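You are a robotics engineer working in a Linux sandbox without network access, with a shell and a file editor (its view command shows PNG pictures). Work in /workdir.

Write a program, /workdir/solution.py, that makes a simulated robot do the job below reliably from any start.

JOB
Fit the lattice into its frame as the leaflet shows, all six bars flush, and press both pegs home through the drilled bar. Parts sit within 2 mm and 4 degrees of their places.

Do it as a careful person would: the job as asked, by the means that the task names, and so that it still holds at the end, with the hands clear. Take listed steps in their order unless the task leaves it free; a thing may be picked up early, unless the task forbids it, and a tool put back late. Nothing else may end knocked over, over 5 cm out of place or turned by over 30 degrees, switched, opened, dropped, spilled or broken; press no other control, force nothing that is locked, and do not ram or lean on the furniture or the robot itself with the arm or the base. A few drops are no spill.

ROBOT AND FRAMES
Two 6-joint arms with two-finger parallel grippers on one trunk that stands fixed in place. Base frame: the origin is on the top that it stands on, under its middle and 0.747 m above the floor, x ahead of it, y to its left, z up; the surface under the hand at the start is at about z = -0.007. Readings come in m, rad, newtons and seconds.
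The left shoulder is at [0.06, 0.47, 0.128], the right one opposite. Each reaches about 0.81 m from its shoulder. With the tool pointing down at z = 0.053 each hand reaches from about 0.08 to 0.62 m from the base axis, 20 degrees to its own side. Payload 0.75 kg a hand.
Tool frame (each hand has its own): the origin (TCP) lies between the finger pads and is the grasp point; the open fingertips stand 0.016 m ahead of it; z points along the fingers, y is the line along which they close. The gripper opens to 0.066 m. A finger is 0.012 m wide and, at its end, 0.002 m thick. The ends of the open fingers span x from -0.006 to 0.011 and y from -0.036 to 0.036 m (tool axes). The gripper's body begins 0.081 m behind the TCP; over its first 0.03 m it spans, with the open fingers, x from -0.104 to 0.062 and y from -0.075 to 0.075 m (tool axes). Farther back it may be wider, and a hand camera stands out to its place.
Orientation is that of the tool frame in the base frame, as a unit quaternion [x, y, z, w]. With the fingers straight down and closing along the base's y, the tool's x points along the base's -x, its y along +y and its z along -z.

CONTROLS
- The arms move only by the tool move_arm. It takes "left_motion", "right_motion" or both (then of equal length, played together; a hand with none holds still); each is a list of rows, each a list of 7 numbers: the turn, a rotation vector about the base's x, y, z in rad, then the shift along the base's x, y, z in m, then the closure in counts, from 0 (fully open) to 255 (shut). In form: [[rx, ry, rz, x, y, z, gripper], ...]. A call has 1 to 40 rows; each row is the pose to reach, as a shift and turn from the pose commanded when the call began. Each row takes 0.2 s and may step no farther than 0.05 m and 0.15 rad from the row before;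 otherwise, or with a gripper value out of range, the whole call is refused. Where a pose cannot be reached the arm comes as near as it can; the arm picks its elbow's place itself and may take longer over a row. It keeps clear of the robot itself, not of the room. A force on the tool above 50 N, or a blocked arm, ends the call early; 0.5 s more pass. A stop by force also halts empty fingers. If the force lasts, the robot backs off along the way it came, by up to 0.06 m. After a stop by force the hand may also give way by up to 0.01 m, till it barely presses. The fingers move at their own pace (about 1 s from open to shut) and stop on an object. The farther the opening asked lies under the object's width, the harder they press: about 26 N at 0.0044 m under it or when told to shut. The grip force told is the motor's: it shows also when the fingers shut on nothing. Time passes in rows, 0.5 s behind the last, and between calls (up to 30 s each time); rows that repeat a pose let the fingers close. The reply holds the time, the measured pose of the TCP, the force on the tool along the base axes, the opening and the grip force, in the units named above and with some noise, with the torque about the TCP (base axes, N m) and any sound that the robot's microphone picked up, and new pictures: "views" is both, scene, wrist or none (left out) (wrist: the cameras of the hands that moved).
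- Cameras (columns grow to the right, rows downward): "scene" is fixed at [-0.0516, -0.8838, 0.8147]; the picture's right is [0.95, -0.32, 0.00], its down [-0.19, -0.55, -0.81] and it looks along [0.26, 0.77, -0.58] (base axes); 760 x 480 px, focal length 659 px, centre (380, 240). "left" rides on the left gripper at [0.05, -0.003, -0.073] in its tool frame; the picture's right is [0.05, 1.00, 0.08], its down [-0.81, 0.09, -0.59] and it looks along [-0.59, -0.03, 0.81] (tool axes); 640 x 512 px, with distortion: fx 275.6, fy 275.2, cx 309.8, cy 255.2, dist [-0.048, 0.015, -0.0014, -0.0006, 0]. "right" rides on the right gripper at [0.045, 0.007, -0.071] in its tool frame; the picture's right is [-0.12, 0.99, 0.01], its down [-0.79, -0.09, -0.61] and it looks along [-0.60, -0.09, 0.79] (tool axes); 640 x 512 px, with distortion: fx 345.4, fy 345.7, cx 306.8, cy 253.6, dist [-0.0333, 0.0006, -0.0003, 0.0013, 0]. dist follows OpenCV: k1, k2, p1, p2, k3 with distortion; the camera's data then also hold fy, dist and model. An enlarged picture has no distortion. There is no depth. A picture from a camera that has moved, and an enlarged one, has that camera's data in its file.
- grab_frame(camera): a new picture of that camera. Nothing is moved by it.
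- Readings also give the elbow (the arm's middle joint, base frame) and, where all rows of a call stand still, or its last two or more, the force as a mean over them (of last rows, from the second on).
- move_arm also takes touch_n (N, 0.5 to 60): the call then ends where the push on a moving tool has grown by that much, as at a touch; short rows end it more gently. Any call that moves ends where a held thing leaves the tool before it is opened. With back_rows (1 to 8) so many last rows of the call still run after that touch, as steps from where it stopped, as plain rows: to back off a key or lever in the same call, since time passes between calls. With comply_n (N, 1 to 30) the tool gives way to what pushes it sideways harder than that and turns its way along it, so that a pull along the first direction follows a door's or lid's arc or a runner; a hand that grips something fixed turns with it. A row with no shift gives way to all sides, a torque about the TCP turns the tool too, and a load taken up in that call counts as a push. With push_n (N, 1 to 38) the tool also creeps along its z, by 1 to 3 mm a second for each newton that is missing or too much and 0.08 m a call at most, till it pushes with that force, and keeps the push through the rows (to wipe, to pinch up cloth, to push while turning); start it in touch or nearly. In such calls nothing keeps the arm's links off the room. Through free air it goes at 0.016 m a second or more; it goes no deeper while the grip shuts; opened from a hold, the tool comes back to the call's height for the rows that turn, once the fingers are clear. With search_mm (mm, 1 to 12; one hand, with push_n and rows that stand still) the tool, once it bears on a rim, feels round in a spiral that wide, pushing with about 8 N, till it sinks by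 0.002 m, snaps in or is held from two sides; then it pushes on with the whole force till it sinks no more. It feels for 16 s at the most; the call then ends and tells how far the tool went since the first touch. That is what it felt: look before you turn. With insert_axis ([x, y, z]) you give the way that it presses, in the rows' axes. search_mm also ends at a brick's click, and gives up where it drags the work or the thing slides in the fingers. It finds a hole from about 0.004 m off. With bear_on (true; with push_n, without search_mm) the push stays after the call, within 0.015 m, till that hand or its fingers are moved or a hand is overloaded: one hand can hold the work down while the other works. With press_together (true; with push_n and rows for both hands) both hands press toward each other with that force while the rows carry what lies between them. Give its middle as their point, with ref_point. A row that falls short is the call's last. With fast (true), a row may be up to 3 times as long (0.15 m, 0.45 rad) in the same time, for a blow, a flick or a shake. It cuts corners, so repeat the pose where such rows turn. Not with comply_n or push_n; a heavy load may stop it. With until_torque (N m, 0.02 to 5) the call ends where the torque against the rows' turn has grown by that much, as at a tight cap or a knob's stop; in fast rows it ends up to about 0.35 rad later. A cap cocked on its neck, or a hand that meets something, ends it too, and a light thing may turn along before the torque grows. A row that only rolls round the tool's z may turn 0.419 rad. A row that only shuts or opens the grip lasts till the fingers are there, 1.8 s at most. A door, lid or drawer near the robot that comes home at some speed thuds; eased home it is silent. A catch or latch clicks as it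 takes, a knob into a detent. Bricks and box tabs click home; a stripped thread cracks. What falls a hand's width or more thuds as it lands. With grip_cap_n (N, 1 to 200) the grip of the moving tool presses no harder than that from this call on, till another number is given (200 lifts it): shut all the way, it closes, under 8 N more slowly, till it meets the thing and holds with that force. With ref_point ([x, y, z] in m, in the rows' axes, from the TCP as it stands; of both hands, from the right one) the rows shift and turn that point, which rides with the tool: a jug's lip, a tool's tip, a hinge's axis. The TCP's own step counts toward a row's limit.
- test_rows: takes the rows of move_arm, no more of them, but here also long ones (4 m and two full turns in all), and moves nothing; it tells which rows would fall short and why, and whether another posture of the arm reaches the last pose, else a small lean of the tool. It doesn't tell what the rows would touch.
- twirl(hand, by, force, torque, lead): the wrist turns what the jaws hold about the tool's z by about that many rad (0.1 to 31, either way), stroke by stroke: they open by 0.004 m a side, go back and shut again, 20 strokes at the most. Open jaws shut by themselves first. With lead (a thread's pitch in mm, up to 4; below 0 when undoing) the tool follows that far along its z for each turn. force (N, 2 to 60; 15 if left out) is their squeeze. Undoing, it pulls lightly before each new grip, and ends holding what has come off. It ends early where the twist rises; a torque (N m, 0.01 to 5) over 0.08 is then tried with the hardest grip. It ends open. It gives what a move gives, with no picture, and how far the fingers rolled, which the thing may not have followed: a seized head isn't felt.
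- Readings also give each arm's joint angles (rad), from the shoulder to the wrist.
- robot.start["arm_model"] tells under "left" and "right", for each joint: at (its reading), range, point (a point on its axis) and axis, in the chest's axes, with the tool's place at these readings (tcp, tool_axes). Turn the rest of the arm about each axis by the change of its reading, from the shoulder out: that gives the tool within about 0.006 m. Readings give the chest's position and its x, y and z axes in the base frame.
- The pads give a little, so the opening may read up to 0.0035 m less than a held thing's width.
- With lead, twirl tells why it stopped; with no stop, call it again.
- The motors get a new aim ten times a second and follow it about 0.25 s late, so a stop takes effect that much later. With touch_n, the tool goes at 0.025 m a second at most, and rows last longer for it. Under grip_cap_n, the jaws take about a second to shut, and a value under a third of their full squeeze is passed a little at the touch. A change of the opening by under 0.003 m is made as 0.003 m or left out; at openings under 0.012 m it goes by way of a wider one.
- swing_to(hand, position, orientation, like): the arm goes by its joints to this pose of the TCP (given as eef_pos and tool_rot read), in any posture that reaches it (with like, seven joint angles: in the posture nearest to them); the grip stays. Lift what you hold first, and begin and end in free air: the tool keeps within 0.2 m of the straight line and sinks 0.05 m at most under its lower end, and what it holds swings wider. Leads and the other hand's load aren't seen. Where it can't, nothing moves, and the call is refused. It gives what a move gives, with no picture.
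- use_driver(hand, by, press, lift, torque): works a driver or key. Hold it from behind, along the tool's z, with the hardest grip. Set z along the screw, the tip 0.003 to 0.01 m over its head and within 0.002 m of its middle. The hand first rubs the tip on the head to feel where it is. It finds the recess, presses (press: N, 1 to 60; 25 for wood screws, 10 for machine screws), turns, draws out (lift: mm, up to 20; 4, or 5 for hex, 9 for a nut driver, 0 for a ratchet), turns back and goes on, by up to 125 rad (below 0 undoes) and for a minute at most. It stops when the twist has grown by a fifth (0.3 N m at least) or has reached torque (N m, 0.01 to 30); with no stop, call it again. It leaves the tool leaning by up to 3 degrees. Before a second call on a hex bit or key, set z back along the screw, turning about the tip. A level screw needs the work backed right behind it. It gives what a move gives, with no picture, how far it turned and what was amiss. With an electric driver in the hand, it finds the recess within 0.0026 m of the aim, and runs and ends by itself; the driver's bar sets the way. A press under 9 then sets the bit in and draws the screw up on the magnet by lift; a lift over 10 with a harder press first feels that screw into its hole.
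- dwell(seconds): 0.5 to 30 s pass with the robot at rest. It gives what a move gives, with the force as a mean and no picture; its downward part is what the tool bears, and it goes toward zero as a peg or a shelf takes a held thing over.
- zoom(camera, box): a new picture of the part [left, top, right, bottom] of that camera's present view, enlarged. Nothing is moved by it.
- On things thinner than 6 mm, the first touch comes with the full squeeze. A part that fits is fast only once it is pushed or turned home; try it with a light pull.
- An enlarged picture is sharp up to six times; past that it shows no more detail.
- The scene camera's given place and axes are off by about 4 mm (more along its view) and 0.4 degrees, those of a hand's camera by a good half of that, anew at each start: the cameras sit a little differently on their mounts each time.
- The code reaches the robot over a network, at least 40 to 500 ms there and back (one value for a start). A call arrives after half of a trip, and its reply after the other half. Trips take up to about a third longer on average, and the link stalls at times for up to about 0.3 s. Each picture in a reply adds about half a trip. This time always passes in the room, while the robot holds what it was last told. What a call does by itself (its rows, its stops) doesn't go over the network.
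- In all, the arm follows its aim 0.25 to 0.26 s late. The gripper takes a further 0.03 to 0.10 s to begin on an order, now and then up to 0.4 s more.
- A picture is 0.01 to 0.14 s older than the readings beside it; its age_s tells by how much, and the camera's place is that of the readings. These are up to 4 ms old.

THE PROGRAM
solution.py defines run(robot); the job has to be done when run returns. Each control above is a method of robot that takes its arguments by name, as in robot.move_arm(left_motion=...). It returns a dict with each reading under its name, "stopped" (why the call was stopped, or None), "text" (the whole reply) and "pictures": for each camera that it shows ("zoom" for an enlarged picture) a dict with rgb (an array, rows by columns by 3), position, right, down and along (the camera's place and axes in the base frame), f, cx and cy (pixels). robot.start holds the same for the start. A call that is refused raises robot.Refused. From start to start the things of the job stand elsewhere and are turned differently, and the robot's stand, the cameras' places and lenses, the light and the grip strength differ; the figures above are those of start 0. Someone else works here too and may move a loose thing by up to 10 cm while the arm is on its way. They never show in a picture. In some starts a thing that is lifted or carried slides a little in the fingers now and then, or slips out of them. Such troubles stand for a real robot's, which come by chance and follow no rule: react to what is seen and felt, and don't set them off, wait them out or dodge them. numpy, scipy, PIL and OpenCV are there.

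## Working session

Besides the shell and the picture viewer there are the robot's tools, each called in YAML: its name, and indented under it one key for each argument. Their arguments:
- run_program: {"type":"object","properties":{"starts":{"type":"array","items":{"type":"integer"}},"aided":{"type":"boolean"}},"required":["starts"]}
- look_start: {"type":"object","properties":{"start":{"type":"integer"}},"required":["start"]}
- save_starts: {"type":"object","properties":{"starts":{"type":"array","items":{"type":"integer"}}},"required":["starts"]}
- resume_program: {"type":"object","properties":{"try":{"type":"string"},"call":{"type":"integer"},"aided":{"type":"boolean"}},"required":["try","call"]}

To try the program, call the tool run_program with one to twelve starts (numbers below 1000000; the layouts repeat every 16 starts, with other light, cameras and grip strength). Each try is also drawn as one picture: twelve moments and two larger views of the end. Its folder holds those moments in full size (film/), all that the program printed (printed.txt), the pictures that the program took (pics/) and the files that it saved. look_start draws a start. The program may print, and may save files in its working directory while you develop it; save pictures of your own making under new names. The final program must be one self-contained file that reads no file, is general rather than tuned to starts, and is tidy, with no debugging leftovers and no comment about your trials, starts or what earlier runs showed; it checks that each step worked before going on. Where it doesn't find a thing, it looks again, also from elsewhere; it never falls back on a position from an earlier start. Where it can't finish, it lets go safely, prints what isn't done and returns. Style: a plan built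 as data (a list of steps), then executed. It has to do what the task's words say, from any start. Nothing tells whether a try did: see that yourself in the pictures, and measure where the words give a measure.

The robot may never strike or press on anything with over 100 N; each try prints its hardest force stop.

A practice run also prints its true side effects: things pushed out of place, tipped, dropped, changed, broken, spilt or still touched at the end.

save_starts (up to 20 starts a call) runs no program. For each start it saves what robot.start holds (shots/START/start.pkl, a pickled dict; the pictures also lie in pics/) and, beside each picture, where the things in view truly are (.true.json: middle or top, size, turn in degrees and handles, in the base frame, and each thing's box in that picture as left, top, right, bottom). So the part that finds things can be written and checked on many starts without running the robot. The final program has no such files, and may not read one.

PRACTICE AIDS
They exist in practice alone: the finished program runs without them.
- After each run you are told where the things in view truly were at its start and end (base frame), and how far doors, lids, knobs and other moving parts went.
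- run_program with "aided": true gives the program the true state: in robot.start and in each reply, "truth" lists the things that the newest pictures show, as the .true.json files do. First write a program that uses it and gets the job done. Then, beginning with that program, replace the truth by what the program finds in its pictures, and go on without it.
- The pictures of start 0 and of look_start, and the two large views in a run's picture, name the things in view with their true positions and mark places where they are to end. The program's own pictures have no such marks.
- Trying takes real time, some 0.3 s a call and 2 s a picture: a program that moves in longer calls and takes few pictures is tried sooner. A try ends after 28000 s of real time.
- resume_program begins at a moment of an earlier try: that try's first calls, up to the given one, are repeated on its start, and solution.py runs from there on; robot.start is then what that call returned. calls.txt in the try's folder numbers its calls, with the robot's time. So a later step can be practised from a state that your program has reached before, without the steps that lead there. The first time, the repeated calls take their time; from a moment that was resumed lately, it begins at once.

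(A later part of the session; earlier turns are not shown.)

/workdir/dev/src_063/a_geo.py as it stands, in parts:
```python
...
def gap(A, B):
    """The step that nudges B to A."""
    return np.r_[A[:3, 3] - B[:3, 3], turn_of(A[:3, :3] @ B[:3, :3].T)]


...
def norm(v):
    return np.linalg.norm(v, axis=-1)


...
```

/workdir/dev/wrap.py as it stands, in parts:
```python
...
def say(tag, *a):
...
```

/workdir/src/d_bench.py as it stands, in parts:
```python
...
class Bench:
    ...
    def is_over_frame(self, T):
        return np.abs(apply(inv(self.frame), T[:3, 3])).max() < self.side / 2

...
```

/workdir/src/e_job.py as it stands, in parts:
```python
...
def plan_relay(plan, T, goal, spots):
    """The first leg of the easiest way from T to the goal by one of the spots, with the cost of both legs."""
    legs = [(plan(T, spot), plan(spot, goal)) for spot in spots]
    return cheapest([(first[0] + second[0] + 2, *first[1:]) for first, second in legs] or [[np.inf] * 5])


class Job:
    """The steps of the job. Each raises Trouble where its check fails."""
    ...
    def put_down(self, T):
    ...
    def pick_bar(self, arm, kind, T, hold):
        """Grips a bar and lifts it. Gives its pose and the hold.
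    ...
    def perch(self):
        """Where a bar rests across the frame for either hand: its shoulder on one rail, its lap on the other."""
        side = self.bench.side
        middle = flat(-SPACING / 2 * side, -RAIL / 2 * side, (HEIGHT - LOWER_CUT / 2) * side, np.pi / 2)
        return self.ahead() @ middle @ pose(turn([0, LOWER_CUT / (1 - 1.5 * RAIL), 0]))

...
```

```bash
cd /workdir && cat src/d_bench.py; cat dev/build.sh dev/miss.py dev/pegdrop.py
```

```text
# ---------------------------------------------------------------- what is where

# How far a pose may be off: along, across and up in m, then roll, pitch and yaw in rad.
ON_TABLE = (0.005, 0.004, 0.003, 0.005, 0.005, 0.03)
ASKEW = (0.005, 0.004, 0.006, 0.12, 0.06, 0.03)
IN_OTHER_HAND = (0.004, 0.008, 0.008, 0.02, 0.06, 0.06), (0.001, 0.004, 0.006, 0.01, 0.06, 0.03)  # at each of two looks
IN_BLOCK = (0.0005, 0.0005, 0.0005, 0.01, 0.01, 0.01)
IN_HOLE = (0.0005, 0.0005, 0.002, 0.03, 0.03, 0.001)
LOST = (0.003, 0.003, 0.003, 0.3, 0.3, 0.001)
ANYHOW = (0.02, 0.02, 0.02, 0.06, 0.06, 0.06)
STRAY = 0.1  # how far someone else may move a loose part
LINES = {'pale': (-1, 0, 1), 'brown': (-1, 1), 'drilled': (0,), 'peg': (-1, 1)}
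Part = namedtuple('Part', 'kind pose')
Place = namedtuple('Place', 'kind line')


class Assembly:
    """Shapes that move as one: (shape, pose within the whole) pairs."""

    def __init__(self, members):
        self.members = members

    def edges(self, T, view):
        return [np.concatenate(x) for x in zip(*[shape.edges(T @ at, view) for shape, at in self.members])]

    def hides(self, T, view, points):
        return np.any([shape.hides(T @ at, view, points) for shape, at in self.members], axis=0)


def spot_frame(view):
    """The frame in a picture from an uncalibrated camera: its fit, and the side that it seems to have."""
    chart = Chart([view], 0.017, (-0.02, -0.38), (0.58, 0.42))
    shapes = [make_shape('frame', side) for side in np.arange(0.19, 0.285, 0.01)]
    found = best_first((*chart.matches(shape, 1, span=90)[0], shape) for shape in shapes)
    return max(((fit(shape, T, [view], ANYHOW, reach=0.008), 2 * shape.half[0]) for _, T, shape in found[:3]),
               key=lambda pair: pair[0].support)


class Bench:
    """The frame (its x axis through the two holes), the places filled so far, and the loose parts."""

    def __init__(self, frame, side, views):
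        self.side, self.height = side, HEIGHT * side
        self.shapes = {kind: make_shape(kind, side) for kind in NAMES}
        self.filled, self.loose, self.block, self.vacated, self.mistaken = [], [], [], [], []
        floors = [[x * side, 0, (HEIGHT / 2 - UPPER_CUT) * side] for x in (-HOLE_AT, HOLE_AT)]
        ways = [frame, frame @ flat(0, 0, 0, np.pi / 2)]
        holes = [sum(darkness(views, p, PEG_RADIUS * side, (self.shapes['frame'], T)) for p in apply(T, floors))
                 for T in ways]
        say('holes', np.round(holes, 2))
        if abs(holes[0] - holes[1]) < 0.2:
            raise Trouble("the frame's holes are not seen")
        self.frame, self.origin, self.kit_ys = ways[np.argmax(holes)], frame[:3, 3], [frame[1, 3]]
        table = list(itertools.product(*[np.linspace(-0.25, 0.25, 5) * side] * 2, [-self.height / 2]))
        self.cast = {arm: np.mean([brownness(apply(frame, points), [view for view in views if view.arm is arm])
                                   for points in (table, self.shapes['frame'].top_points)])
                     for arm in {view.arm for view in views}}

    def seat(self, place):
        """Where the part of a place belongs, within the frame."""
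        if place.kind == 'peg':
            return flat(place.line * HOLE_AT * self.side, 0, (PEG_LENGTH - HEIGHT) / 2 * self.side)
        return flat(0, 0, 0, np.pi / 2 * (place.kind == 'pale')) @ flat(0, place.line * SPACING * self.side, 0)

    def goal(self, place):
        return self.frame @ self.seat(place)

    def open_places(self, kind):
        return [Place(kind, line) for line in LINES[kind] if (kind, line) not in self.filled]

    def count(self, kind):
        return sum(place.kind == kind for place in self.filled)

    def stock(self, kind):
        """The loose parts of a kind, whichever way up."""
        parts = [part for part in self.loose if kind in part.kind]
        if not parts:
            raise Trouble(f'no loose {NAMES[kind]} is seen')
        return parts

    def take(self, T):
        """Strikes the part at T off the loose ones."""
        part = min(self.loose, key=lambda part: norm(gap(part.pose, T)[:3]))
        self.loose = [other for other in self.loose if other is not part]
        self.mistaken = [other for other in self.mistaken if norm(gap(other.pose, T)[:3]) > 0.02]
        self.vacated += [T] * self.stands(part.kind, T)

    def room(self, points):
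        """How far each point keeps from the frame, the block and the loose parts."""
        things = [(self.shapes['frame'], self.frame)] + self.block + [(self.shapes[p.kind], p.pose) for p in self.loose]
        return np.min([(np.abs(apply(inv(T), points)) - shape.half).max(-1) for shape, T in things], axis=0)

    def finger_room(self, kind, tool):
        """The gaps on either side of a bar, along the y axis of a hand that grips it at this pose."""
        ys = self.shapes[kind].half[1] + 0.001 * np.arange(0.5, 30)
        points = [[[(x, side * y, 0.012) for x in (-0.007, 0.011)] for y in ys] for side in (-1, 1)]
        return 0.001 * np.cumprod(self.room(apply(tool, points)).min(-1) > 0, axis=1).sum(1)

    def tightness(self, kind, tool):
        """A cost for a grip that leaves a finger little room."""
        return np.clip((0.01 - self.finger_room(kind, tool).min()) / 0.003, 0, 3)

    def free_spots(self):
        """Where bars have lain and there is still room for one, with the fingers."""
        return [T for T in self.vacated if self.room(np.linspace(*self.ends(T), 20)).min() > 0.018]

    def table(self):
        return self.frame[2, 3] - self.height / 2

    def peg_standing(self, T):
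        """The pose of a peg that stands on the table at T."""
        return flat(*T[:2, 3], self.table() + self.shapes['peg'].half[2])

    def clearance(self, points):
        """How far these points keep from the wood of the panel and the block."""
        things = [(shape, self.frame @ at) for shape, at in self.panel().members] + self.block
        return min(shape.distance(T, points) for shape, T in things)

    def ends(self, T):
        return apply(T, np.outer((-0.5, 0.5), [self.side, 0, 0]))

    def proud(self, T):
        """How far the two ends of a bar at T stand above the frame."""
        return apply(inv(self.frame), self.ends(T))[:, 2]

    def is_leaning(self, T):
        return abs(roll_of(T)) > 0.3

    def is_askew(self, T):
        """Whether a bar at T rests on something else than the table."""
        return self.proud(T).max() > 0.007 or abs(roll_of(T)) > 0.1

    def stands(self, kind, T):
        """Whether this is a bar that stands upright on the table."""
        return kind in BARS and not self.is_askew(T)

    def is_flush(self, place, view):
        found = fit(self.shapes[place.kind], self.goal(place), [view], (0.002, 0.0003, 0.005, 0.002, 0.05, 0.002),
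                    [(self.panel(), self.frame)])
        say('CHECK', found, self.goal(place))
        return found.support > 0.55 and self.proud(found.pose).max() < 0.002

    def confirm(self, place, view):
        """Notes a place as filled, if the view shows its bar flush. Tells whether it does."""
        self.filled.append(place)
        with contextlib.suppress(Trouble):
            self.follow_frame(view)
            if self.is_flush(place, view):
                return True
        self.filled.pop()
        return False

    def fit_set_peg(self, place, views):
        """The best fit of a peg that stands in a hole. It may stand high, and lean."""
        shape, home = self.shapes['peg'], self.goal(place)
        foot, toward = apply(home, shape.half * [0, 0, -1]), unit((views[0].pose[:3, 3] - home[:3, 3]) * [1, 1, 0])
        guesses = [raised(about(foot, lean * toward) @ home, rise)
                   for rise in np.linspace(0, 0.016, 5) for lean in (0, -0.07, 0.07, -0.14, 0.14)]
        return max((fit(shape, T, views, IN_HOLE, [(self.panel(), self.frame)], reach=0.002, tinted=False)
                    for T in guesses), key=lambda found: found.support * found.count ** 0.3)

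    def peg_top(self, place, view):
        found = self.fit_set_peg(place, [view])
        say('peg', found, self.goal(place))
        T = found.pose if found.support > 0.65 else raised(self.goal(place), 0.01)
        return apply(T, self.shapes['peg'].half * [0, 0, 1])

    def is_in_hole(self, place, T):
        """Whether a peg at T stands well in the hole of this place."""
        off = apply(inv(self.goal(place)), T[:3, 3])
        return norm(off[:2]) < 0.005 and off[2] < self.height - 0.005 and T[2, 2] > 0.95

    def panel(self):
        bars = [(self.shapes[p.kind], self.seat(p)) for p in self.filled if p.kind != 'peg']
        return Assembly([(self.shapes['frame'], np.eye(4))] + bars)

    def surroundings(self, T):
        """What may cover a part that lies at T."""
        near = [p for p in self.loose if p.kind != 'peg' and 0.015 < norm(gap(p.pose, T)[:3]) < self.side]
        return [(self.panel(), self.frame)] + self.block + [(self.shapes[p.kind], p.pose) for p in near]

    def seems_shifted(self, kind, T, view):
        """Whether a bar fits the view better somewhere else along its length."""
        merits = [merit(fit(self.shapes[kind], S, [view], ON_TABLE, reach=0.002, tinted=False))
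                  for S in lengthwise(T, STRAY)]
        say('shifted', round(max(merits[5:]) - max(merits[:3]), 2))
        return max(merits[5:]) > max(merits[:3]) + 0.015

    def follow_frame(self, view, held=()):
        """Measures the frame anew, as it slides a little whenever something is pressed into it."""
        panel = self.panel()
        found = fit(panel, self.frame, [view], (0.004, 0.004, 0.003, 0.004, 0.004, 0.02),
                    [(panel, self.frame), *held], reach=0.008)
        say('frame', found, self.frame)
        if merit(found) < 0.56:
            raise Trouble('the frame is not where it was')
        self.frame = found.pose

    def find_frame(self, chart, views):
        """Looks for the frame all over the table, in case it has been moved."""
        (_, T), = chart.matches(self.shapes['frame'], 1, span=90)
        T = flat(*T[:3, 3], yaw_of(self.frame) + wrap(yaw_of(T) - yaw_of(self.frame), np.pi / 2))
        found = max((fit(self.panel(), guess, self.best_views(self.shapes['frame'], guess, views), ON_TABLE,
                         [(self.panel(), guess)], reach=0.008) for guess in (self.frame, T)), key=merit)
        say('refound', found, self.frame)
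        if merit(found) < 0.6:
            raise Trouble('the frame is not seen')
        self.frame = flat(*found.pose[:3, 3], yaw_of(found.pose))

    def best_views(self, shape, T, views):
        def remoteness(view):
            return norm(view.pose[:3, 3] - T[:3, 3]) - view.shows(view.project(apply(T, shape.rim[0]))).mean()
        return sorted(views, key=remoteness)[:2]

    def runs_along(self, T, lines):
        """Whether a bar at T is the same as one at any of these poses."""
        return any((np.abs(apply(inv(S), self.ends(T)))[:, :2] < (self.side, 0.012)).all() for S in lines)

    def is_over_frame(self, T):
        return np.abs(apply(inv(self.frame), T[:3, 3])).max() < self.side / 2

    def is_fixed(self, T):
        """Whether what seems to be a loose bar at T is a rail, or a bar that is in."""
        empty = [self.goal(place) for kind in BARS for place in self.open_places(kind)]
        return self.is_over_frame(T) and self.proud(T).max() < 0.65 * self.height and not self.runs_along(T, empty)

    def is_new(self, T):
        return not self.is_fixed(T) and not self.runs_along(T, [part.pose for part in self.loose])

    def search(self, shape, chart, views, count):
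        """The likeliest places of a thing of this shape that stands on the table, as (rating, pose) pairs."""
        rough = []
        for score, T in chart.matches(shape, 20):
            if score > 0.45 and not self.is_over_frame(T):
                fits = [(fit(shape, T, [view], ON_TABLE), view) for view in self.best_views(shape, T, views)]
                found, view = max(fits, key=lambda pair: merit(pair[0]))
                rough.append((score + found.support / 2, score, found.pose, view))
        fine = [(score, fit_along(shape, T, [view], ON_TABLE)) for _, score, T, view in best_first(rough)[:count]]
        return [(score + found.support / 2, found.pose) for score, found in fine]

    def postures(self, shape, lift):
        """How a fallen bar may lie beneath the face that it shows: (pose from that of a flat one, spread) pairs."""
        options = [(np.eye(4), ASKEW if lift else ON_TABLE)]
        options += [(pose(turn([0, pitch, 0])), ASKEW) for pitch in (-0.15, 0.15) if lift]
        return options + [(about(shape.half * [0, 0, 1], [roll, 0, 0]), ASKEW) for roll in (-0.55, 0.55) if not lift]

    def search_fallen(self, kind, views):
        """Like search, for a bar that may lie on any face or on other parts: (rating, pose, state) triples."""
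        rough = []
        for state, lift in itertools.product(STATES, (0, 0.5, 1)):
            shape = self.shapes[state + kind]
            chart = self.chart(views, 2 * shape.half[2] + lift * self.height, self.kit_ys)
            for score, T in chart.matches(shape, 20, 360 if state == TOPPLED else 180):
                if score > 0.3 and min(self.kit_ys) - STRAY < T[1, 3] < max(self.kit_ys) + STRAY and self.is_new(T):
                    pair = self.best_views(shape, T, views)
                    found, spread = max(((fit(shape, T @ posture, pair, spread, reach=0.006), spread)
                                         for posture, spread in self.postures(shape, lift)), key=lambda f: merit(f[0]))
                    if self.is_new(found.pose):
                        rough.append((merit(found) + score / 2, score, found.pose, pair, spread, state))
        fine = [(score, fit_along(self.shapes[state + kind], T, pair, spread, span=0.05), state)
                for _, score, T, pair, spread, state in best_first(rough)[:10]]
        return [(merit(found) + score / 2, found.pose, state) for score, found, state in fine]

    def way_up(self, kind, T, views):
        """The state of a bar that stands on edge: upright or upturned."""
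        pair = self.best_views(self.shapes[kind], T, views)
        merits = [merit(fit_along(self.shapes[state + kind], T, pair, ON_TABLE)) for state in ('', UPTURNED)]
        say('way', kind, np.array(merits))
        return UPTURNED if merits[1] > merits[0] + 0.1 else ''

    def sort_of(self, T, views):
        """Tells the bars apart: by their colour against that of the frame and the table, and by their holes."""
        shape = self.shapes['brown']
        view = self.best_views(shape, T, views)[0]
        if brownness(apply(T, shape.top_points), [view]) < self.cast[view.arm] + 0.045:
            return 'pale'
        holes = sum(max(darkness(views, apply(T, [x * self.side + shift, 0, self.height / 2]), HOLE_RADIUS * self.side)
                        for shift in np.linspace(-0.006, 0.006, 7)) for x in (-HOLE_AT, HOLE_AT))
        say('holes', round(holes, 2))
        return 'drilled' if holes > 0.45 else 'brown'

    def chart(self, views, height, ys=(-0.5, 0.56)):
        """The table round these values of y, charted at this height above it."""
        return Chart(views, self.table() + height, (-0.1, min(ys) - 0.22), (0.7, max(ys) + 0.22))

    def take_stock(self, views, strict=True):
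        """Finds the frame and the loose parts in pictures of the whole table, the plainest to see first."""
        chart, standing = self.chart(views, self.height), {}
        self.find_frame(chart, views)
        self.loose, self.block = [], []
        for kinds in filter(self.missing, (BARS[:1], BARS[1:])):
            found = self.search(self.shapes[kinds[0]], chart, views, len(self.missing(kinds)) + 3)
            standing[kinds] = [(rating, T, '') for rating, T in found]
            self.note_bars(kinds, standing[kinds], views, 1.1)
        self.kit_ys += [part.pose[1, 3] for part in self.loose]
        for kinds in filter(self.missing, standing):
            self.note_bars(kinds, self.search_fallen(kinds[0], views), views, 1.05 if strict else 1.0)
            self.note_bars(kinds, standing[kinds], views, 1.05)
        self.find_pegs(chart, views)

    def missing(self, kinds):
        """One entry for each bar of these kinds that is neither fitted nor found."""
        return [kind for kind in kinds
                for _ in range(len(self.open_places(kind)) - sum(kind in part.kind for part in self.loose))]

    def mistakes(self, T):
        """The kinds that close looks at this place have set right."""
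        return [part.kind for part in self.mistaken if norm(gap(part.pose, T)[:3]) < 0.02]

    def note_bars(self, kinds, candidates, views, least):
        """Notes the best rated of the candidates as the missing bars of these kinds."""
        for rating, T, state in best_first(candidates):
            missing = self.missing(kinds)
            if not missing or rating < least - 0.15 or not self.is_new(T):
                continue
            say('candidate', state + kinds[0], round(rating, 2), T[:3, 3], round(yaw_of(T), 2), self.proud(T) * 1e3, round(roll_of(T), 2))
            known = self.mistakes(T)
            kind = known[-1] if known else self.sort_of(T, views)
            if kind in kinds and rating > least:
                kind = kind if kind in missing else missing[0]
                state = state if state == TOPPLED else self.way_up(kind, T, views)
                seated = [place for place in self.open_places(kind)
                          if norm(gap(self.goal(place), T)[:3]) < 0.003 and self.proud(T).max() < 0.002]
                self.filled += seated
                self.loose += [] if seated else [Part(state + kind, T)]

    def find_pegs(self, chart, views):
        """Notes the block and its pegs. Only a slanting view tells a peg from an empty hole."""
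        block, options = self.shapes['block'], []
        z = PEG_FOOT + PEG_LENGTH / 2 - BLOCK[2] / 2
        slots = [flat(x * self.side, 0, z * self.side) for x in (-PEG_AT, PEG_AT)]
        for rating, T in self.search(block, chart, views, 3):
            support = np.zeros(2)
            for view in views:
                if 0.5 < unit(view.pose[:3, 3] - T[:3, 3])[2] < 0.92:
                    seen = fit(block, T, [view], ON_TABLE).pose
                    support = np.maximum(support, [self.fit_peg(seen @ slot, view, seen).support for slot in slots])
            options.append((rating + support.max() / 2, T, support))
            say('candidate', 'block', round(rating, 2), T[:3, 3], support)
        if options:
            _, T, support = best_first(options)[0]
            self.block = [(block, T)]
            self.loose += [Part('peg', T @ slot) for slot, seen in zip(slots, support)
                           if seen > 0.65 and not self.mistakes(T @ slot)]

    def find_lost_peg(self, views, near, reach):
        """The pose of a peg that is in an open hole after all, or stands, leans or lies this near a point."""
        for place in self.open_places('peg'):
            found = self.fit_set_peg(place, views)
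            if found.support > 0.73 and found.count > 50 and norm(found.pose[:3, 3] - near) < reach:
                return found.pose
        shape, things, options = self.shapes['peg'], [(self.panel(), self.frame)] + self.block, []
        known = [part.pose for part in self.loose] + [self.goal(place) for place in self.filled if place.kind == 'peg']
        charts = [Chart(views, self.table() + height, near[:2] - reach, near[:2] + reach)
                  for height in np.arange(0.004, 0.04, 0.008)]
        rough = [shape.search(spot, views) for chart in charts for spot in chart.spots(BROWN, int(300 * reach))]
        for contrast, T in best_first(rough)[:30]:
            if all(norm(gap(S, T)[:3]) > 0.012 for S in known):
                found = fit(shape, T, views, LOST, things, reach=0.003, tinted=False)
                options.append((contrast + found.support * min(1, found.count / 100), found.pose))
        rating, T = best_first(options or [(0, None)])[0]
        say('lost', np.array([o[0] for o in best_first(options)[:4]]), *([T[:3, 3] * 1e3, np.degrees(np.arccos(T[2, 2])).round()] if options else []))
        if rating < 1.15:
            raise Trouble('no loose peg is seen')
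        return T

    def fit_peg(self, T, view, block, reach=0.001, tinted=True):
        return fit(self.shapes['peg'], T, [view], IN_BLOCK, [(self.shapes['block'], block)], reach, tinted)

    def move_block(self, T):
        """Notes a new pose of the block, with its pegs. Gives the motion."""
        (shape, old), = self.block
        motion = T @ inv(old)
        self.block = [(shape, T)]
        self.loose = [Part('peg', motion @ part.pose) if part.kind == 'peg' else part for part in self.loose]
        return motion
cd /workdir; cat src/[a-z]_*.py $1 dev/log.py dev/wrap.py > solution.py; python3 -m py_compile solution.py

# practice only: misses each hole once, and the second peg's top once
_rng = None
def _miss(arm):
    global _rng
    _rng = _rng or np.random.default_rng(int(abs(arm.bias[1]) * 1e8))
    a, r = _rng.uniform(0, 2 * np.pi), _rng.uniform(1.2, 2.2)
    say('MISS', np.array([np.cos(a), np.sin(a)]) * r * 1.5)
    return r * np.cos(a), r * np.sin(a)
_top = Bench.peg_top
def _wrong_top(self, place, view):
    self.presses = getattr(self, 'presses', 0) + 1
    top = _top(self, place, view)
    return top - (self.presses == 2) * place.line * 0.025 * self.frame[:3, 0]
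Bench.peg_top = _wrong_top

# practice only: lets each peg go once on its way
_approach = Job.approach_peg
def _dropping(self, goal):
    arm, hold, T, goal = _approach(self, goal)
    if not hasattr(self, 'rng'):
        self.rng, self.drops = np.random.default_rng(int(abs(self.arms[0].bias[1]) * 1e8)), 0
    self.drops += 1
    if self.drops > 2:
        return arm, hold, T, goal
    hold = self.grasp(arm, 'peg', T, hold)
    self.load = Load(arm, 'peg', T, hold)
    arm.go(raised(T, 0.03) @ hold, step=0.005, touching=True)
    line = arm.line(raised(T, 0.05) @ hold, raised(goal, CARRY_HEIGHT) @ hold, 0.01)
    over = [i for i, S in enumerate(line) if self.bench.is_over_frame(flat(*S[:2, 3], 0))] + [len(line)]
    i = int(self.rng.uniform(0.15, 1) * over[0]) if self.drops == 1 else int(self.rng.uniform(0, 1) * len(line))
    S = line[i]
    arm.go(line[0], S, step=0.02)
    arm.jaws = 0.03
    arm.go(shifted(S, [0.004, -0.012, 0]), step=0.005)
    raise Trouble('TEST DROP')
Job.approach_peg = _dropping
```

```bash
cd /workdir && cat > dev/relay.py <<'EOF'

# practice only: forces relays
_fetch = Job.fetch_bar
def _forced(self, kind, T, goal):
    self.fetches = getattr(self, 'fetches', 0) + 1
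    if self.fetches in (1, 3, 4, 6):
        cost, arm, hold, start, spot = plan_relay(self.plan_bar, T, goal, [self.perch()])
        say('FORCED', kind, arm.name, round(cost, 2))
        if cost < np.inf:
            self.pick_bar(arm, kind, start, hold)
            self.put_down(spot)
            T = spot
    return _fetch(self, kind, T, goal)
Job.fetch_bar = _forced

_plan_peg = Job.plan_peg
def _no_direct(self, T, goal):
    plan = _plan_peg(self, T, goal)
    in_block = any(p.kind == 'peg' and norm(gap(p.pose, T)[:3]) < 0.001 for p in self.bench.loose)
    if in_block and self.bench.is_over_frame(goal):
        return (np.inf, *plan[1:])
    return plan
Job.plan_peg = _no_direct
EOF
sh dev/build.sh dev/relay.py; cat dev/log.py dev/wrap.py; sed -n 1,60p src/a_geo.py | head -80; grep -n "^[A-Z_, ]* = " src/b_vis.py
```

```text
import pickle, numpy as np
class Logged:
    def __init__(self, robot):
        self._r = robot; self.start = robot.start; self.Refused = robot.Refused
        self.log = [('start', {}, self._strip(robot.start))]
    def _strip(self, r):
        o = {k: v for k, v in r.items() if k != 'pictures'}
        o['pictures'] = {c: {k: v for k, v in p.items() if k != 'rgb'} for c, p in r.get('pictures', {}).items()}
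        return o
    def note(self, tag, **kw):
        self.log.append(('note', dict(tag=tag, **kw), {}))
    def save(self):
        pickle.dump(self.log, open('log.pkl', 'wb'))
    def __getattr__(self, name):
        f = getattr(self._r, name)
        def g(**kw):
            try:
                r = f(**kw)
            except self.Refused as e:
                self.log.append((name, kw, {'refused': str(e)})); raise
            self.log.append((name, kw, self._strip(r)))
            return r
        return g

import traceback
_LOG = None
def say(tag, *a):
    if _LOG is not None:
        _LOG.note(tag, args=[tuple(x) if isinstance(x, tuple) else str(x) if isinstance(x, Exception) else x for x in a])
    f = lambda x: np.array2string(np.asarray(x, float), precision=2 if np.abs(x).max() < 2 else 1, suppress_small=True, max_line_width=200, separator=',').replace(' ', '') if isinstance(x, np.ndarray) and x.size else str(x)
    if a and isinstance(a[0], Fit):
        d = gap(inv(a[1]) @ a[0].pose, np.eye(4)) * 1e3
        s = '%.2f/%d %s' % (a[0].support, a[0].count, f(d.round(1)))
    elif tag == 'side': s = str(a[0])
    else: s = ' '.join(f(x) for x in a)
    line = '%d %s %s' % (sum(n != 'note' for n, _, _ in _LOG.log) - 1 if _LOG else 0, tag, s)
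    if _LOG is None: print(line)
    else: open('trace.txt', 'a').write(line + '\n')
_run = run
def run(robot):
    global _LOG
    _LOG = Logged(robot)
    try:
        _run(_LOG)
    except Exception:
        print(traceback.format_exc()[-300:])
    finally:
        _LOG.save()
"""Fits a six-bar lattice into its frame and pegs it.

The hand cameras map the table and calibrate both arms against the frame. Every part is then
measured from close by, picked, measured again in the hand, seated and checked in a picture.
"""
import contextlib
import itertools
from collections import namedtuple

import cv2
import numpy as np
from scipy.spatial.transform import Rotation

# Proportions of the kit, as fractions of the frame's side. The side itself is measured.
WIDTH, HEIGHT, RAIL, SPACING, NOTCH, LAP = 0.0634, 0.0975, 0.0761, 0.229, 0.0652, 0.0768
UPPER_CUT, LOWER_CUT = 0.0483, 0.0499
HOLE_AT, HOLE_RADIUS, PEG_RADIUS, PEG_LENGTH = 0.462, 0.0168, 0.016, 0.144
BLOCK, PEG_AT, PEG_FOOT = (0.339, 0.153, 0.085), 0.085, 0.0425

BARS = ('pale', 'brown', 'drilled')
TOPPLED, UPTURNED = 'toppled ', 'upturned '  # put before the kind of a bar that lies on its side, or upside down
STATES = ('', TOPPLED, UPTURNED)
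NAMES = {state + kind: f'{state}{kind} bar' for state in STATES for kind in BARS}
NAMES.update(peg='peg', block='peg block', frame='frame')


class Trouble(Exception):
    """A step did not work out."""


def cheapest(options):
    """Of tuples that begin with a cost, the one that costs least."""
    return min(options, key=lambda option: option[0])


def best_first(matches):
    """Tuples that begin with a rating, from the highest down."""
    return sorted(matches, key=lambda match: -match[0])


# ---------------------------------------------------------------- poses (4 x 4 matrices)

def turn(vector):
    return cv2.Rodrigues(np.asarray(vector, float))[0]


def turn_of(R):
    return Rotation.from_matrix(R).as_rotvec()


def pose(R, p=(0, 0, 0)):
    T = np.eye(4)
    T[:3, :3], T[:3, 3] = R, p
    return T


def flat(x, y, z, yaw=0.0):
    return pose(turn([0, 0, yaw]), [x, y, z])


5:LIGHT = np.array([0.3, 0.35, 0.35])
6:RED = np.array([1.0, -0.4, -0.6])
7:WARM = LIGHT + 2 * RED
8:BROWN = np.array([0.85, -0.5, -0.5])
10:DOWEL_PROBES = np.array([[[(along, side * (1 + out), 0) for along in np.linspace(-0.8, 0.8, 5)]
258:        T = nudged(T, step)
274:    T = fit(shape, T, views, spread, others, reach=0.006).pose
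300:    CELL = 0.002
```

run_program:
  starts: [8,13,2,5]

```text
start 8: the program ran to its end; ended at 885 s after 321 calls; force stops 0; side effects: none; picture: runs/065_start8/film.png
truly, at the start (base frame, m): lattice frame middle [0.299, -0.107, 0.009], turned -107.0 degrees; pale lattice bar middle [0.331, 0.063, 0.009], turned -3.0 degrees; pale lattice bar middle [0.255, 0.251, 0.009], turned 149.0 degrees; pale lattice bar middle [0.354, -0.444, 0.009], turned 163.0 degrees; brown lattice bar middle [0.302, -0.303, 0.009], turned 167.0 degrees; drilled lattice bar middle [0.407, 0.112, 0.009], turned 175.0 degrees; brown lattice bar middle [0.249, -0.333, 0.009], turned -9.0 degrees; lattice leaflet middle [0.584, -0.208, 0.128], turned -97.0 degrees; peg block middle [0.474, 0.223, 0.008], turned -12.0 degrees; brass spacer middle [0.277, -0.512, 0.009], turned -142.0 degrees; brass spacer middle [0.223, -0.5, 0.009], turned -84.0 degrees
truly, at the end (base frame, m): lattice frame middle [0.297, -0.107, 0.009], turned -106.0 degrees; pale lattice bar middle [0.297, -0.107, 0.009], turned -16.0 degrees; pale lattice bar middle [0.312, -0.054, 0.009], turned -16.0 degrees; pale lattice bar middle [0.281, -0.16, 0.009], turned 164.0 degrees; brown lattice bar middle [0.244, -0.091, 0.009], turned -106.0 degrees; drilled lattice bar middle [0.297, -0.107, 0.009], turned 74.0 degrees; brown lattice bar middle [0.35, -0.122, 0.009], turned 74.0 degrees; dark peg middle [0.265, -0.214, 0.017], turned 50.0 degrees; dark peg middle [0.328, 0.001, 0.017], turned 149.0 degrees; red wedge middle [0.309, 0.532, 0.026], turned -43.0 degrees; brass spacer middle [0.277, -0.512, 0.009], turned -142.0 degrees; brass spacer middle [0.223, -0.5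, 0.009], turned -84.0 degrees; dowel block middle [0.258, 0.6, 0.008], turned 16.0 degrees; short rail blank middle [0.155, -0.643, 0.009], turned -108.0 degrees; guide bar middle [0.364, -0.725, 0.006], turned -89.0 degrees; peg block middle [0.471, 0.224, 0.008], turned -12.0 degrees
Trying to set the first peg: the peg had to be put on a free spot first
Trying to set the second peg: the peg had to be put on a free spot first
All steps are done.

start 13: the program ran to its end; ended at 959 s after 356 calls; force stops 0; side effects: none; picture: runs/065_start13/film.png
truly, at the start (base frame, m): lattice frame middle [0.344, -0.08, 0.003], turned -98.0 degrees; pale lattice bar middle [0.353, 0.131, 0.003], turned 178.0 degrees; pale lattice bar middle [0.378, -0.255, 0.003], turned 178.0 degrees; pale lattice bar middle [0.372, 0.167, 0.003], turned -2.0 degrees; brown lattice bar middle [0.342, 0.079, 0.003], turned -5.0 degrees; drilled lattice bar middle [0.28, -0.391, 0.003], turned 167.0 degrees; brown lattice bar middle [0.227, -0.31, 0.003], turned 3.0 degrees; dark peg middle [0.302, 0.256, 0.018], turned 55.0 degrees; dark peg middle [0.336, 0.233, 0.018], turned 121.0 degrees; peg block middle [0.319, 0.245, 0.001], turned -33.0 degrees; lattice leaflet middle [0.633, -0.138, 0.132], turned -96.0 degrees; brass spacer middle [0.279, -0.438, 0.002], turned -56.0 degrees; brass spacer middle [0.363, -0.459, 0.002], turned -145.0 degrees
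truly, at the end (base frame, m): lattice frame middle [0.336, -0.084, 0.003], turned -98.0 degrees; pale lattice bar middle [0.336, -0.084, 0.003], turned 172.0 degrees; pale lattice bar middle [0.329, -0.138, 0.003], turned 172.0 degrees; pale lattice bar middle [0.344, -0.03, 0.003], turned 172.0 degrees; brown lattice bar middle [0.282, -0.077, 0.003], turned -98.0 degrees; drilled lattice bar middle [0.336, -0.084, 0.003], turned -98.0 degrees; brown lattice bar middle [0.39, -0.092, 0.003], turned 82.0 degrees; dark peg middle [0.351, 0.025, 0.011], turned 109.0 degrees; brass spacer middle [0.279, -0.438, 0.002], turned -56.0 degrees; trial dowel middle [0.302, 0.541, 0.019], turned -107.0 degrees; trial dowel middle [0.267, 0.551, 0.019], turned -107.0 degrees; trial dowel middle [0.232, 0.562, 0.019], turned -107.0 degrees; brass spacer middle [0.363, -0.459, 0.002], turned -145.0 degrees; trial dowel middle [0.312, 0.576, 0.019], turned -107.0 degrees; trial dowel middle [0.277, 0.586, 0.019], turned -107.0 degrees; dowel block middle [0.272, 0.569, 0.002], turned -17.0 degrees
Trying to fit the drilled bar: the drilled bar is not where it was
Trying to set the first peg: the peg had to be put on a free spot first
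Trying to set the second peg: the peg had to be put on a free spot first
All steps are done.

start 2: the program ran to its end; ended at 778 s after 316 calls; force stops 0; side effects: none; picture: runs/065_start2/film.png
truly, at the start (base frame, m): lattice frame middle [0.251, 0.013, 0.008], turned -72.0 degrees; pale lattice bar middle [0.22, 0.18, 0.008], turned 18.0 degrees; pale lattice bar middle [0.412, -0.248, 0.008], turned -175.0 degrees; pale lattice bar middle [0.31, -0.179, 0.008], turned 9.0 degrees; brown lattice bar middle [0.203, 0.233, 0.008], turned 22.0 degrees; drilled lattice bar middle [0.301, -0.131, 0.008], turned 14.0 degrees; brown lattice bar middle [0.065, 0.272, 0.008], turned -176.0 degrees; dark peg middle [0.206, 0.359, 0.024], turned -152.0 degrees; dark peg middle [0.246, 0.363, 0.024], turned -109.0 degrees; lattice leaflet middle [0.552, 0.051, 0.136], turned -77.0 degrees; peg block middle [0.226, 0.361, 0.006], turned 6.0 degrees; brass spacer middle [0.297, -0.304, 0.007], turned -90.0 degrees; red wedge middle [0.116, 0.617, 0.023], turned -73.0 degrees; brass spacer middle [0.389, -0.32, 0.007], turned -124.0 degrees
truly, at the end (base frame, m): lattice frame middle [0.249, 0.016, 0.008], turned -73.0 degrees; pale lattice bar middle [0.233, 0.068, 0.008], turned 17.0 degrees; pale lattice bar middle [0.265, -0.036, 0.008], turned -163.0 degrees; pale lattice bar middle [0.249, 0.016, 0.008], turned 17.0 degrees; brown lattice bar middle [0.197, -0.001, 0.008], turned -73.0 degrees; drilled lattice bar middle [0.249, 0.016, 0.008], turned 107.0 degrees; brown lattice bar middle [0.301, 0.032, 0.008], turned 107.0 degrees; dark peg middle [0.216, 0.122, 0.016], turned -172.0 degrees; dark peg middle [0.282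, -0.09, 0.015], turned -117.0 degrees; peg block middle [0.224, 0.364, 0.006], turned 6.0 degrees; brass spacer middle [0.297, -0.304, 0.007], turned -90.0 degrees; short rail blank middle [0.263, -0.595, 0.008], turned -95.0 degrees; brass spacer middle [0.389, -0.32, 0.007], turned -124.0 degrees; red wedge middle [0.116, 0.617, 0.023], turned -73.0 degrees; guide bar middle [0.476, -0.517, 0.004], turned -78.0 degrees; drill jig leaflet middle [0.677, -0.487, 0.136], turned -76.0 degrees
Trying to set the first peg: the peg had to be put on a free spot first
Trying to set the second peg: the peg had to be put on a free spot first
All steps are done.

start 5: the program ran to its end; ended at 908 s after 358 calls; force stops 0; side effects: none; picture: runs/065_start5/film.png
truly, at the start (base frame, m): lattice frame middle [0.256, -0.05, 0.009], turned -2.0 degrees; pale lattice bar middle [0.307, -0.358, 0.009], turned 167.0 degrees; pale lattice bar middle [0.354, 0.194, 0.009], turned 174.0 degrees; pale lattice bar middle [0.221, 0.287, 0.009], turned -5.0 degrees; brown lattice bar middle [0.334, -0.252, 0.009], turned -6.0 degrees; drilled lattice bar middle [0.325, -0.287, 0.009], turned -4.0 degrees; brown lattice bar middle [0.344, 0.163, 0.009], turned -5.0 degrees; dark peg middle [0.436, 0.246, 0.025], turned 53.0 degrees; dark peg middle [0.476, 0.248, 0.025], turned -100.0 degrees; lattice leaflet middle [0.593, -0.072, 0.13], turned -95.0 degrees; peg block middle [0.456, 0.247, 0.008], turned 3.0 degrees; brass spacer middle [0.36, -0.438, 0.009], turned -51.0 degrees
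truly, at the end (base frame, m): lattice frame middle [0.257, -0.05, 0.009], turned -2.0 degrees; pale lattice bar middle [0.311, -0.052, 0.009], turned -92.0 degrees; pale lattice bar middle [0.257, -0.05, 0.009], turned 88.0 degrees; pale lattice bar middle [0.203, -0.048, 0.009], turned -92.0 degrees; brown lattice bar middle [0.255, -0.104, 0.009], turned -2.0 degrees; drilled lattice bar middle [0.257, -0.05, 0.009], turned -2.0 degrees; brown lattice bar middle [0.259, 0.004, 0.009], turned -2.0 degrees; dark peg middle [0.366, -0.054, 0.017], turned 43.0 degrees; dark peg middle [0.148, -0.046, 0.017], turned -39.0 degrees; brass spacer middle [0.194, -0.404, 0.009], turned -113.0 degrees; brass spacer middle [0.36, -0.438, 0.009], turned -51.0 degrees; short rail blank middle [0.172, -0.65, 0.009], turned -93.0 degrees; guide bar middle [0.376, -0.667, 0.006], turned -96.0 degrees; peg block middle [0.455, 0.248, 0.008], turned 2.0 degrees; drill jig leaflet middle [0.554, -0.681, 0.13], turned -95.0 degrees
Trying to set the first peg: the peg had to be put on a free spot first
Trying to set the second peg: the peg had to be put on a free spot first
All steps are done.
```

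```bash
cd /workdir && for s in 8 13 2 5; do echo == $s; grep -A9 -n "FORCED" runs/065_start$s/trace.txt | grep -E "FORCED|plan|bar |TROUBLE" | cut -c1-120; done
```

```text
== 8
24:20 FORCED pale left 4.22
25-22 bar 1.00/232 [-0.3,-0.9,-0.1,0.8,0.3,0.1]
26-23 bar 1.00/200 [-2.6,-0.3,-0.7,0.9,1.,-0.1]
31-36 plan pale right 0.68 0.0 [71.6,-18.4]
32-38 bar 0.93/228 [-0.8,1.3,1.5,11.5,-3.3,9.8]
33-39 bar 1.00/187 [-0.2,-0.5,0.,-13.1,6.3,-1.5]
65:72 FORCED pale right 3.21
66-74 bar 1.00/233 [-0.1,-0.8,0.2,-1.2,-0.6,-2.6]
67-75 bar 0.99/186 [-0.4,-0.1,-0.2,-0.7,-1.,-1.4]
72-88 plan pale right 0.67 0.0 [71.3,-18.7]
73-89 bar 0.93/217 [1.8,0.,5.5,-12.5,-55.8,-1.5]
74-90 bar 1.00/189 [-0.3,-0.3,0.,11.7,2.3,-1.4]
89:105 FORCED brown right 2.61
90-106 bar 1.00/186 [-0.3,-0.2,0.5,0.2,-2.9,-0.9]
92-107 bar 1.00/141 [0.,0.,-0.6,0.1,-3.2,-2.7]
97-120 plan brown right 0.0 0.0 [71.7,71.7]
98-121 bar 0.94/202 [0.6,-0.4,4.2,29.,-70.5,5.]
132:155 FORCED drilled left 3.64
133-157 bar 0.96/214 [-0.5,-0.3,-0.2,0.8,-1.8,0.6]
135-158 bar 0.95/174 [0.,-0.2,-0.9,-0.7,-2.6,-2.8]
140-171 plan drilled right 0.01 0.0 [72.4,72.4]
141-173 bar 0.89/193 [-1.6,-1.9,-3.1,-8.2,10.5,-7.]
== 13
24:20 FORCED pale left 4.07
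25-22 bar 1.00/234 [-0.5,-0.3,-0.5,-0.1,-0.8,1.4]
26-23 bar 1.00/184 [-0.2,0.2,0.1,0.3,1.2,-0.3]
32-37 plan pale right 0.72 0.0 [82.,-8.]
33-39 bar 1.00/243 [-0.6,0.6,1.1,-12.3,-5.2,-4.5]
64:71 FORCED pale right 3.11
65-73 bar 1.00/234 [-0.2,0.3,0.2,0.2,-1.7,-0.9]
66-74 bar 1.00/198 [-0.,-0.9,0.3,-0.2,2.2,-1.9]
71-87 plan pale right 0.6 0.0 [82.5,-7.5]
72-88 bar 0.96/223 [2.7,0.4,5.6,-27.,-54.3,-0.2]
73-89 bar 1.00/190 [-0.8,-0.4,0.4,17.5,3.1,-2.1]
87:103 FORCED brown left 3.26
88-105 bar 0.96/186 [-0.8,-0.1,0.3,1.2,-0.9,0.1]
90-106 bar 1.00/152 [0.,0.1,-0.3,0.2,-4.,-0.3]
95-119 plan brown right 0.02 0.0 [82.8,82.8]
96-121 bar 1.00/193 [-1.8,-1.,4.,22.8,-75.4,10.]
138:164 FORCED drilled right 2.59
139-165 bar 1.00/214 [-0.5,0.2,0.4,-0.,-2.8,-2.1]
141-166 bar 0.98/166 [0.,-1.4,0.6,-1.3,-3.8,-1.9]
146-179 plan drilled right 0.03 0.0 [82.3,82.3]
147-180 bar 0.89/199 [12.1,0.2,-0.1,-17.8,9.8,-2.5]
== 2
24:20 FORCED pale left 3.48
25-22 bar 1.00/235 [0.1,1.,0.,-0.,0.9,0.2]
26-23 bar 1.00/202 [-0.5,-0.3,0.3,1.3,-0.2,0.]
31-36 plan pale left 0.73 0.0 [-71.8,18.2]
32-37 bar 0.97/236 [1.1,-0.3,1.1,9.9,3.8,2.6]
33-38 bar 0.99/199 [-0.6,-0.1,-0.1,-8.2,-0.,-0.6]
63:69 FORCED pale right 3.16
64-70 bar 1.00/233 [0.4,-0.,-0.7,-1.3,-1.6,-0.1]
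65-71 bar 1.00/192 [0.2,-0.2,0.,-0.4,1.,-0.3]
70-84 plan pale right 0.55 0.0 [107.9,17.9]
71-85 bar 0.88/243 [0.1,-0.7,5.8,-2.7,-55.8,-1.6]
72-86 bar 0.99/190 [-0.,0.,0.5,-3.,2.5,0.2]
85:99 FORCED brown left 2.75
86-101 bar 0.99/184 [2.,0.8,1.5,0.1,-0.6,1.1]
88-102 bar 0.99/154 [0.,0.1,0.2,-0.1,-6.1,0.9]
93-115 plan brown left 0.0 0.0 [-72.1,-72.1]
94-116 bar 0.99/192 [0.1,1.7,0.7,65.7,-7.9,-4.]
126:148 FORCED drilled right 2.58
127-150 bar 1.00/214 [1.1,-0.1,0.2,0.2,-1.8,0.2]
129-151 bar 1.00/158 [0.,-0.2,-0.3,0.2,-3.6,-0.1]
134-164 plan drilled left 0.0 0.0 [-72.4,-72.4]
135-166 bar 1.00/224 [0.5,1.2,1.2,48.2,11.7,-6.8]
== 5
24:20 FORCED pale left 2.65
25-22 bar 1.00/232 [2.7,0.3,-0.4,0.8,-0.8,3.]
26-23 bar 0.98/196 [1.7,1.3,1.1,0.8,-2.,1.3]
31-36 plan pale right 0.01 0.0 [88.,88.]
32-38 bar 1.00/232 [-0.8,2.6,1.,-0.9,-19.5,-3.2]
33-39 bar 0.99/191 [0.8,0.6,0.,-0.6,19.9,1.5]
65:72 FORCED pale right 2.66
66-74 bar 0.99/231 [-0.,-0.7,-0.7,0.3,0.3,2.1]
67-75 bar 0.97/178 [-0.1,1.3,0.8,-0.6,2.6,1.8]
72-88 plan pale right 0.03 0.0 [88.6,88.6]
73-89 bar 1.00/243 [-0.2,-1.1,1.5,-6.5,-3.1,-5.4]
74-90 bar 0.99/186 [0.6,0.7,0.6,3.3,4.5,2.]
87:103 FORCED brown left 3.22
88-105 bar 1.00/186 [2.8,-0.8,1.8,-0.,-1.1,4.]
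90-106 bar 1.00/151 [0.,1.7,1.,-0.4,-5.6,2.1]
95-119 plan brown left 0.62 0.0 [-91.4,-1.4]
96-120 bar 1.00/180 [4.1,1.4,-7.,152.6,-46.2,-13.6]
137:163 FORCED drilled right 3.21
138-164 bar 1.00/222 [1.,0.7,0.1,0.4,-4.,1.]
140-165 bar 0.99/160 [0.,1.4,0.9,-0.9,-2.,2.8]
145-178 plan drilled right 0.63 0.0 [88.7,-1.3]
146-179 bar 0.92/196 [-2.3,-1.3,-2.8,-38.3,12.1,-3.5]
```

```bash
cd /workdir && python3 dev/ends.py 065_start8 065_start13 065_start2 065_start5 2>&1 | tail -3; cat dev/ends.py
```

```text
import sys,glob
from PIL import Image,ImageDraw
runs=sys.argv[1:]; S=Image.new('RGB',(440*len(runs),700))
for i,r in enumerate(runs):
    im=Image.open(sorted(glob.glob(f'runs/{r}/film/*.png'))[-1]).convert('RGB'); w,h=im.size
    S.paste(im.crop((int(w*.40),int(h*.40),int(w*.80),int(h*.91))).resize((440,350),Image.BICUBIC),(440*i,0))
    f=sorted(glob.glob(f'runs/{r}/pics/*.png'),key=lambda f:int(f.split('/')[-1].split('_')[0]))[-1]
    S.paste(Image.open(f).convert('RGB').crop((80,0,520,350)),(440*i,350))
    ImageDraw.Draw(S).text((440*i+4,4),r,fill='yellow')
S.save('v/m.png')
```

View /workdir/v/m.png

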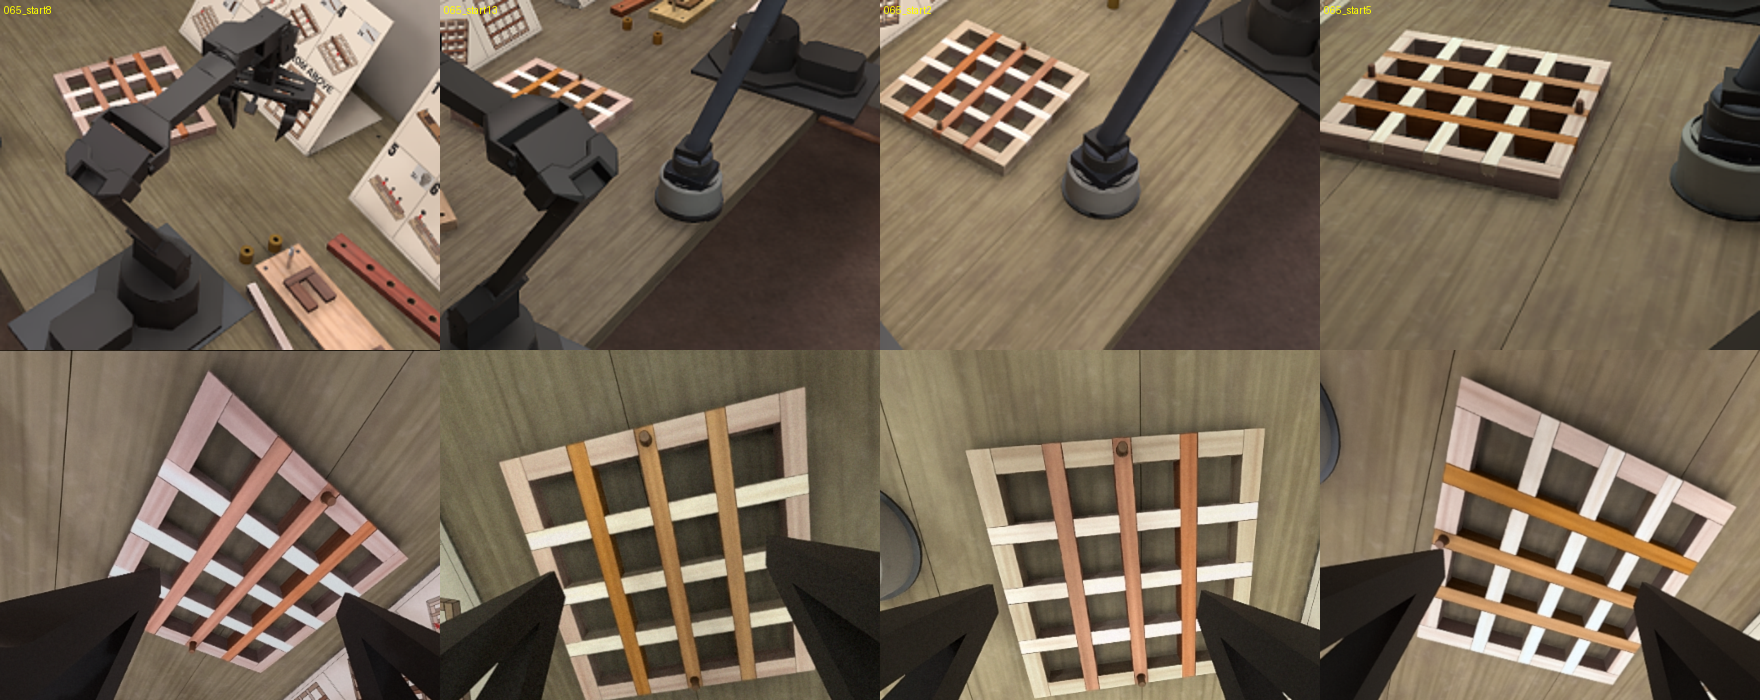

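```bash
cd /workdir && sed -n 136,175p runs/065_start13/trace.txt | cut -c1-160; echo; sed -n 85,112p runs/065_start5/trace.txt | cut -c1-160
```

```text
164 frame 0.88/688 [-3.,0.8,-0.5,0.8,0.9,-1.9]
164 CHECK 0.94/78 [-0.2,0.1,-0.6,-0.,-0.2,0.]
164 FORCED drilled right 2.59
165 bar 1.00/214 [-0.5,0.2,0.4,-0.,-2.8,-2.1]
165 holes 1.5
166 bar 0.98/166 [0.,-1.4,0.6,-1.3,-3.8,-1.9]
166 shifted -0.11
166 room [30.,30.]
168 grasp [0.4,0.,-0.2,0.8,-4.3,-3.1]
169 width 14.4
179 plan drilled right 0.03 0.0 [82.3,82.3]
180 bar 0.89/199 [12.1,0.2,-0.1,-17.8,9.8,-2.5]
180 holes 0.81
181 bar 0.62/98 [-0.,-0.1,1.7,-15.7,25.9,6.2]
181 TROUBLE the drilled bar is not where it was
196 refound 0.89/2682 [0.1,0.1,0.2,-0.2,1.4,-0.2]
196 candidate brown 1.4 [0.31,-0.08,0.03] 1.44 [23.8,23.4] -0.05
196 holes 1.32
196 way drilled [1.,0.79]
196 candidate block 1.28 [0.32,0.25,-0.] [1.,1.]
196 candidate block 0.98 [0.4,-0.53,-0.] [0.,0.]
196 candidate block 0.96 [0.38,-0.64,-0.] [0.,0.]
196 plan drilled right 0.03 0.0 [82.6,82.3]
197 bar 0.96/214 [0.1,0.8,-1.7,75.1,-6.8,0.3]
197 holes 1.35
198 bar 0.99/155 [0.,-0.8,0.2,-28.6,3.6,-2.4]
198 shifted -0.1
198 room [30.,30.]
200 grasp [-0.2,-0.3,0.,1.4,-0.6,-2.7]
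201 width 14.4
203 held 0.97/151 [-0.,-0.4,0.4,0.,0.9,-2.8]
203 frame 0.96/301 [-0.6,-0.7,-0.1,-0.6,-1.2,-3.6]
205 over -1 [-1.57,-0.88] [1.2,-0.4,0.6,-1.5,-6.6,1.6]
206 over -1 [-1.14,-0.57] [0.8,-0.3,1.7,-1.3,-4.,1.6]
207 over -1 [1.28,1.49] [-1.1,1.1,1.1,8.2,6.1,2.4]
208 over -1 [0.17,0.43] [-0.2,0.5,-0.8,5.8,-0.9,1.1]
210 held 0.92/127 [-0.,0.1,-0.1,0.,3.7,0.9]
210 ends [-0.91,-0.26]
214 frame 0.85/802 [-4.4,-0.1,-0.3,-1.4,0.2,4.6]
214 CHECK 1.00/118 [-0.,-0.2,-1.2,0.1,0.2,0.1]

103 frame 0.91/1069 [0.5,2.2,0.3,0.4,4.3,-2.4]
103 CHECK 0.94/184 [-0.1,0.2,0.2,-0.2,-3.2,-1.]
103 FORCED brown left 3.22
105 bar 1.00/186 [2.8,-0.8,1.8,-0.,-1.1,4.]
105 holes 0.03
106 bar 1.00/151 [0.,1.7,1.,-0.4,-5.6,2.1]
106 shifted -0.08
106 room [30.,30.]
108 grasp [0.2,0.3,1.6,-2.2,-5.8,-1.9]
109 width 14.3
119 plan brown left 0.62 0.0 [-91.4,-1.4]
120 bar 1.00/180 [4.1,1.4,-7.,152.6,-46.2,-13.6]
120 holes 0.01
121 bar 1.00/161 [0.,0.8,5.9,-67.5,29.1,4.9]
121 shifted -0.05
121 room [27.,30.]
123 grasp [0.3,0.5,-0.7,0.8,1.2,2.7]
124 width 13.9
126 held 1.00/144 [0.,-0.3,1.8,-0.,10.4,-6.1]
126 frame 0.89/413 [3.3,0.8,1.2,-3.1,-4.2,2.7]
128 over -1 [-0.82,0.64] [0.4,-0.1,1.2,-12.1,-2.7,3.8]
129 over -1 [-0.67,0.15] [0.3,-0.3,0.,-7.9,-0.5,1.9]
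130 over -1 [0.3,0.6] [-0.5,0.5,-0.4,-7.7,-0.4,-0.3]
131 over -1 [-0.26,0.05] [-0.7,-0.,-0.9,-11.7,-0.2,-1.]
133 held 1.00/143 [0.,-0.4,0.5,0.1,2.7,2.9]
133 ends [9.8,11.7]
135 held 1.00/143 [0.,0.,0.1,0.,0.7,0.9]
135 frame 0.92/250 [-0.7,0.5,-0.2,-3.,-2.,1.8]
```

```bash
cd /workdir && python3 dev/final.py && wc solution.py && grep -n "say(\|TEST\|FORCED\|open(\|pickle" solution.py; python3 -m pyflakes solution.py 2>&1 | head; cp solution.py dev/final_066.py; rm -rf dev/src_066; cp -r src dev/src_066
```

```text
1875 lines; long: []
 1875 12550 98832 solution.py
python3.13: No module named pyflakes
```

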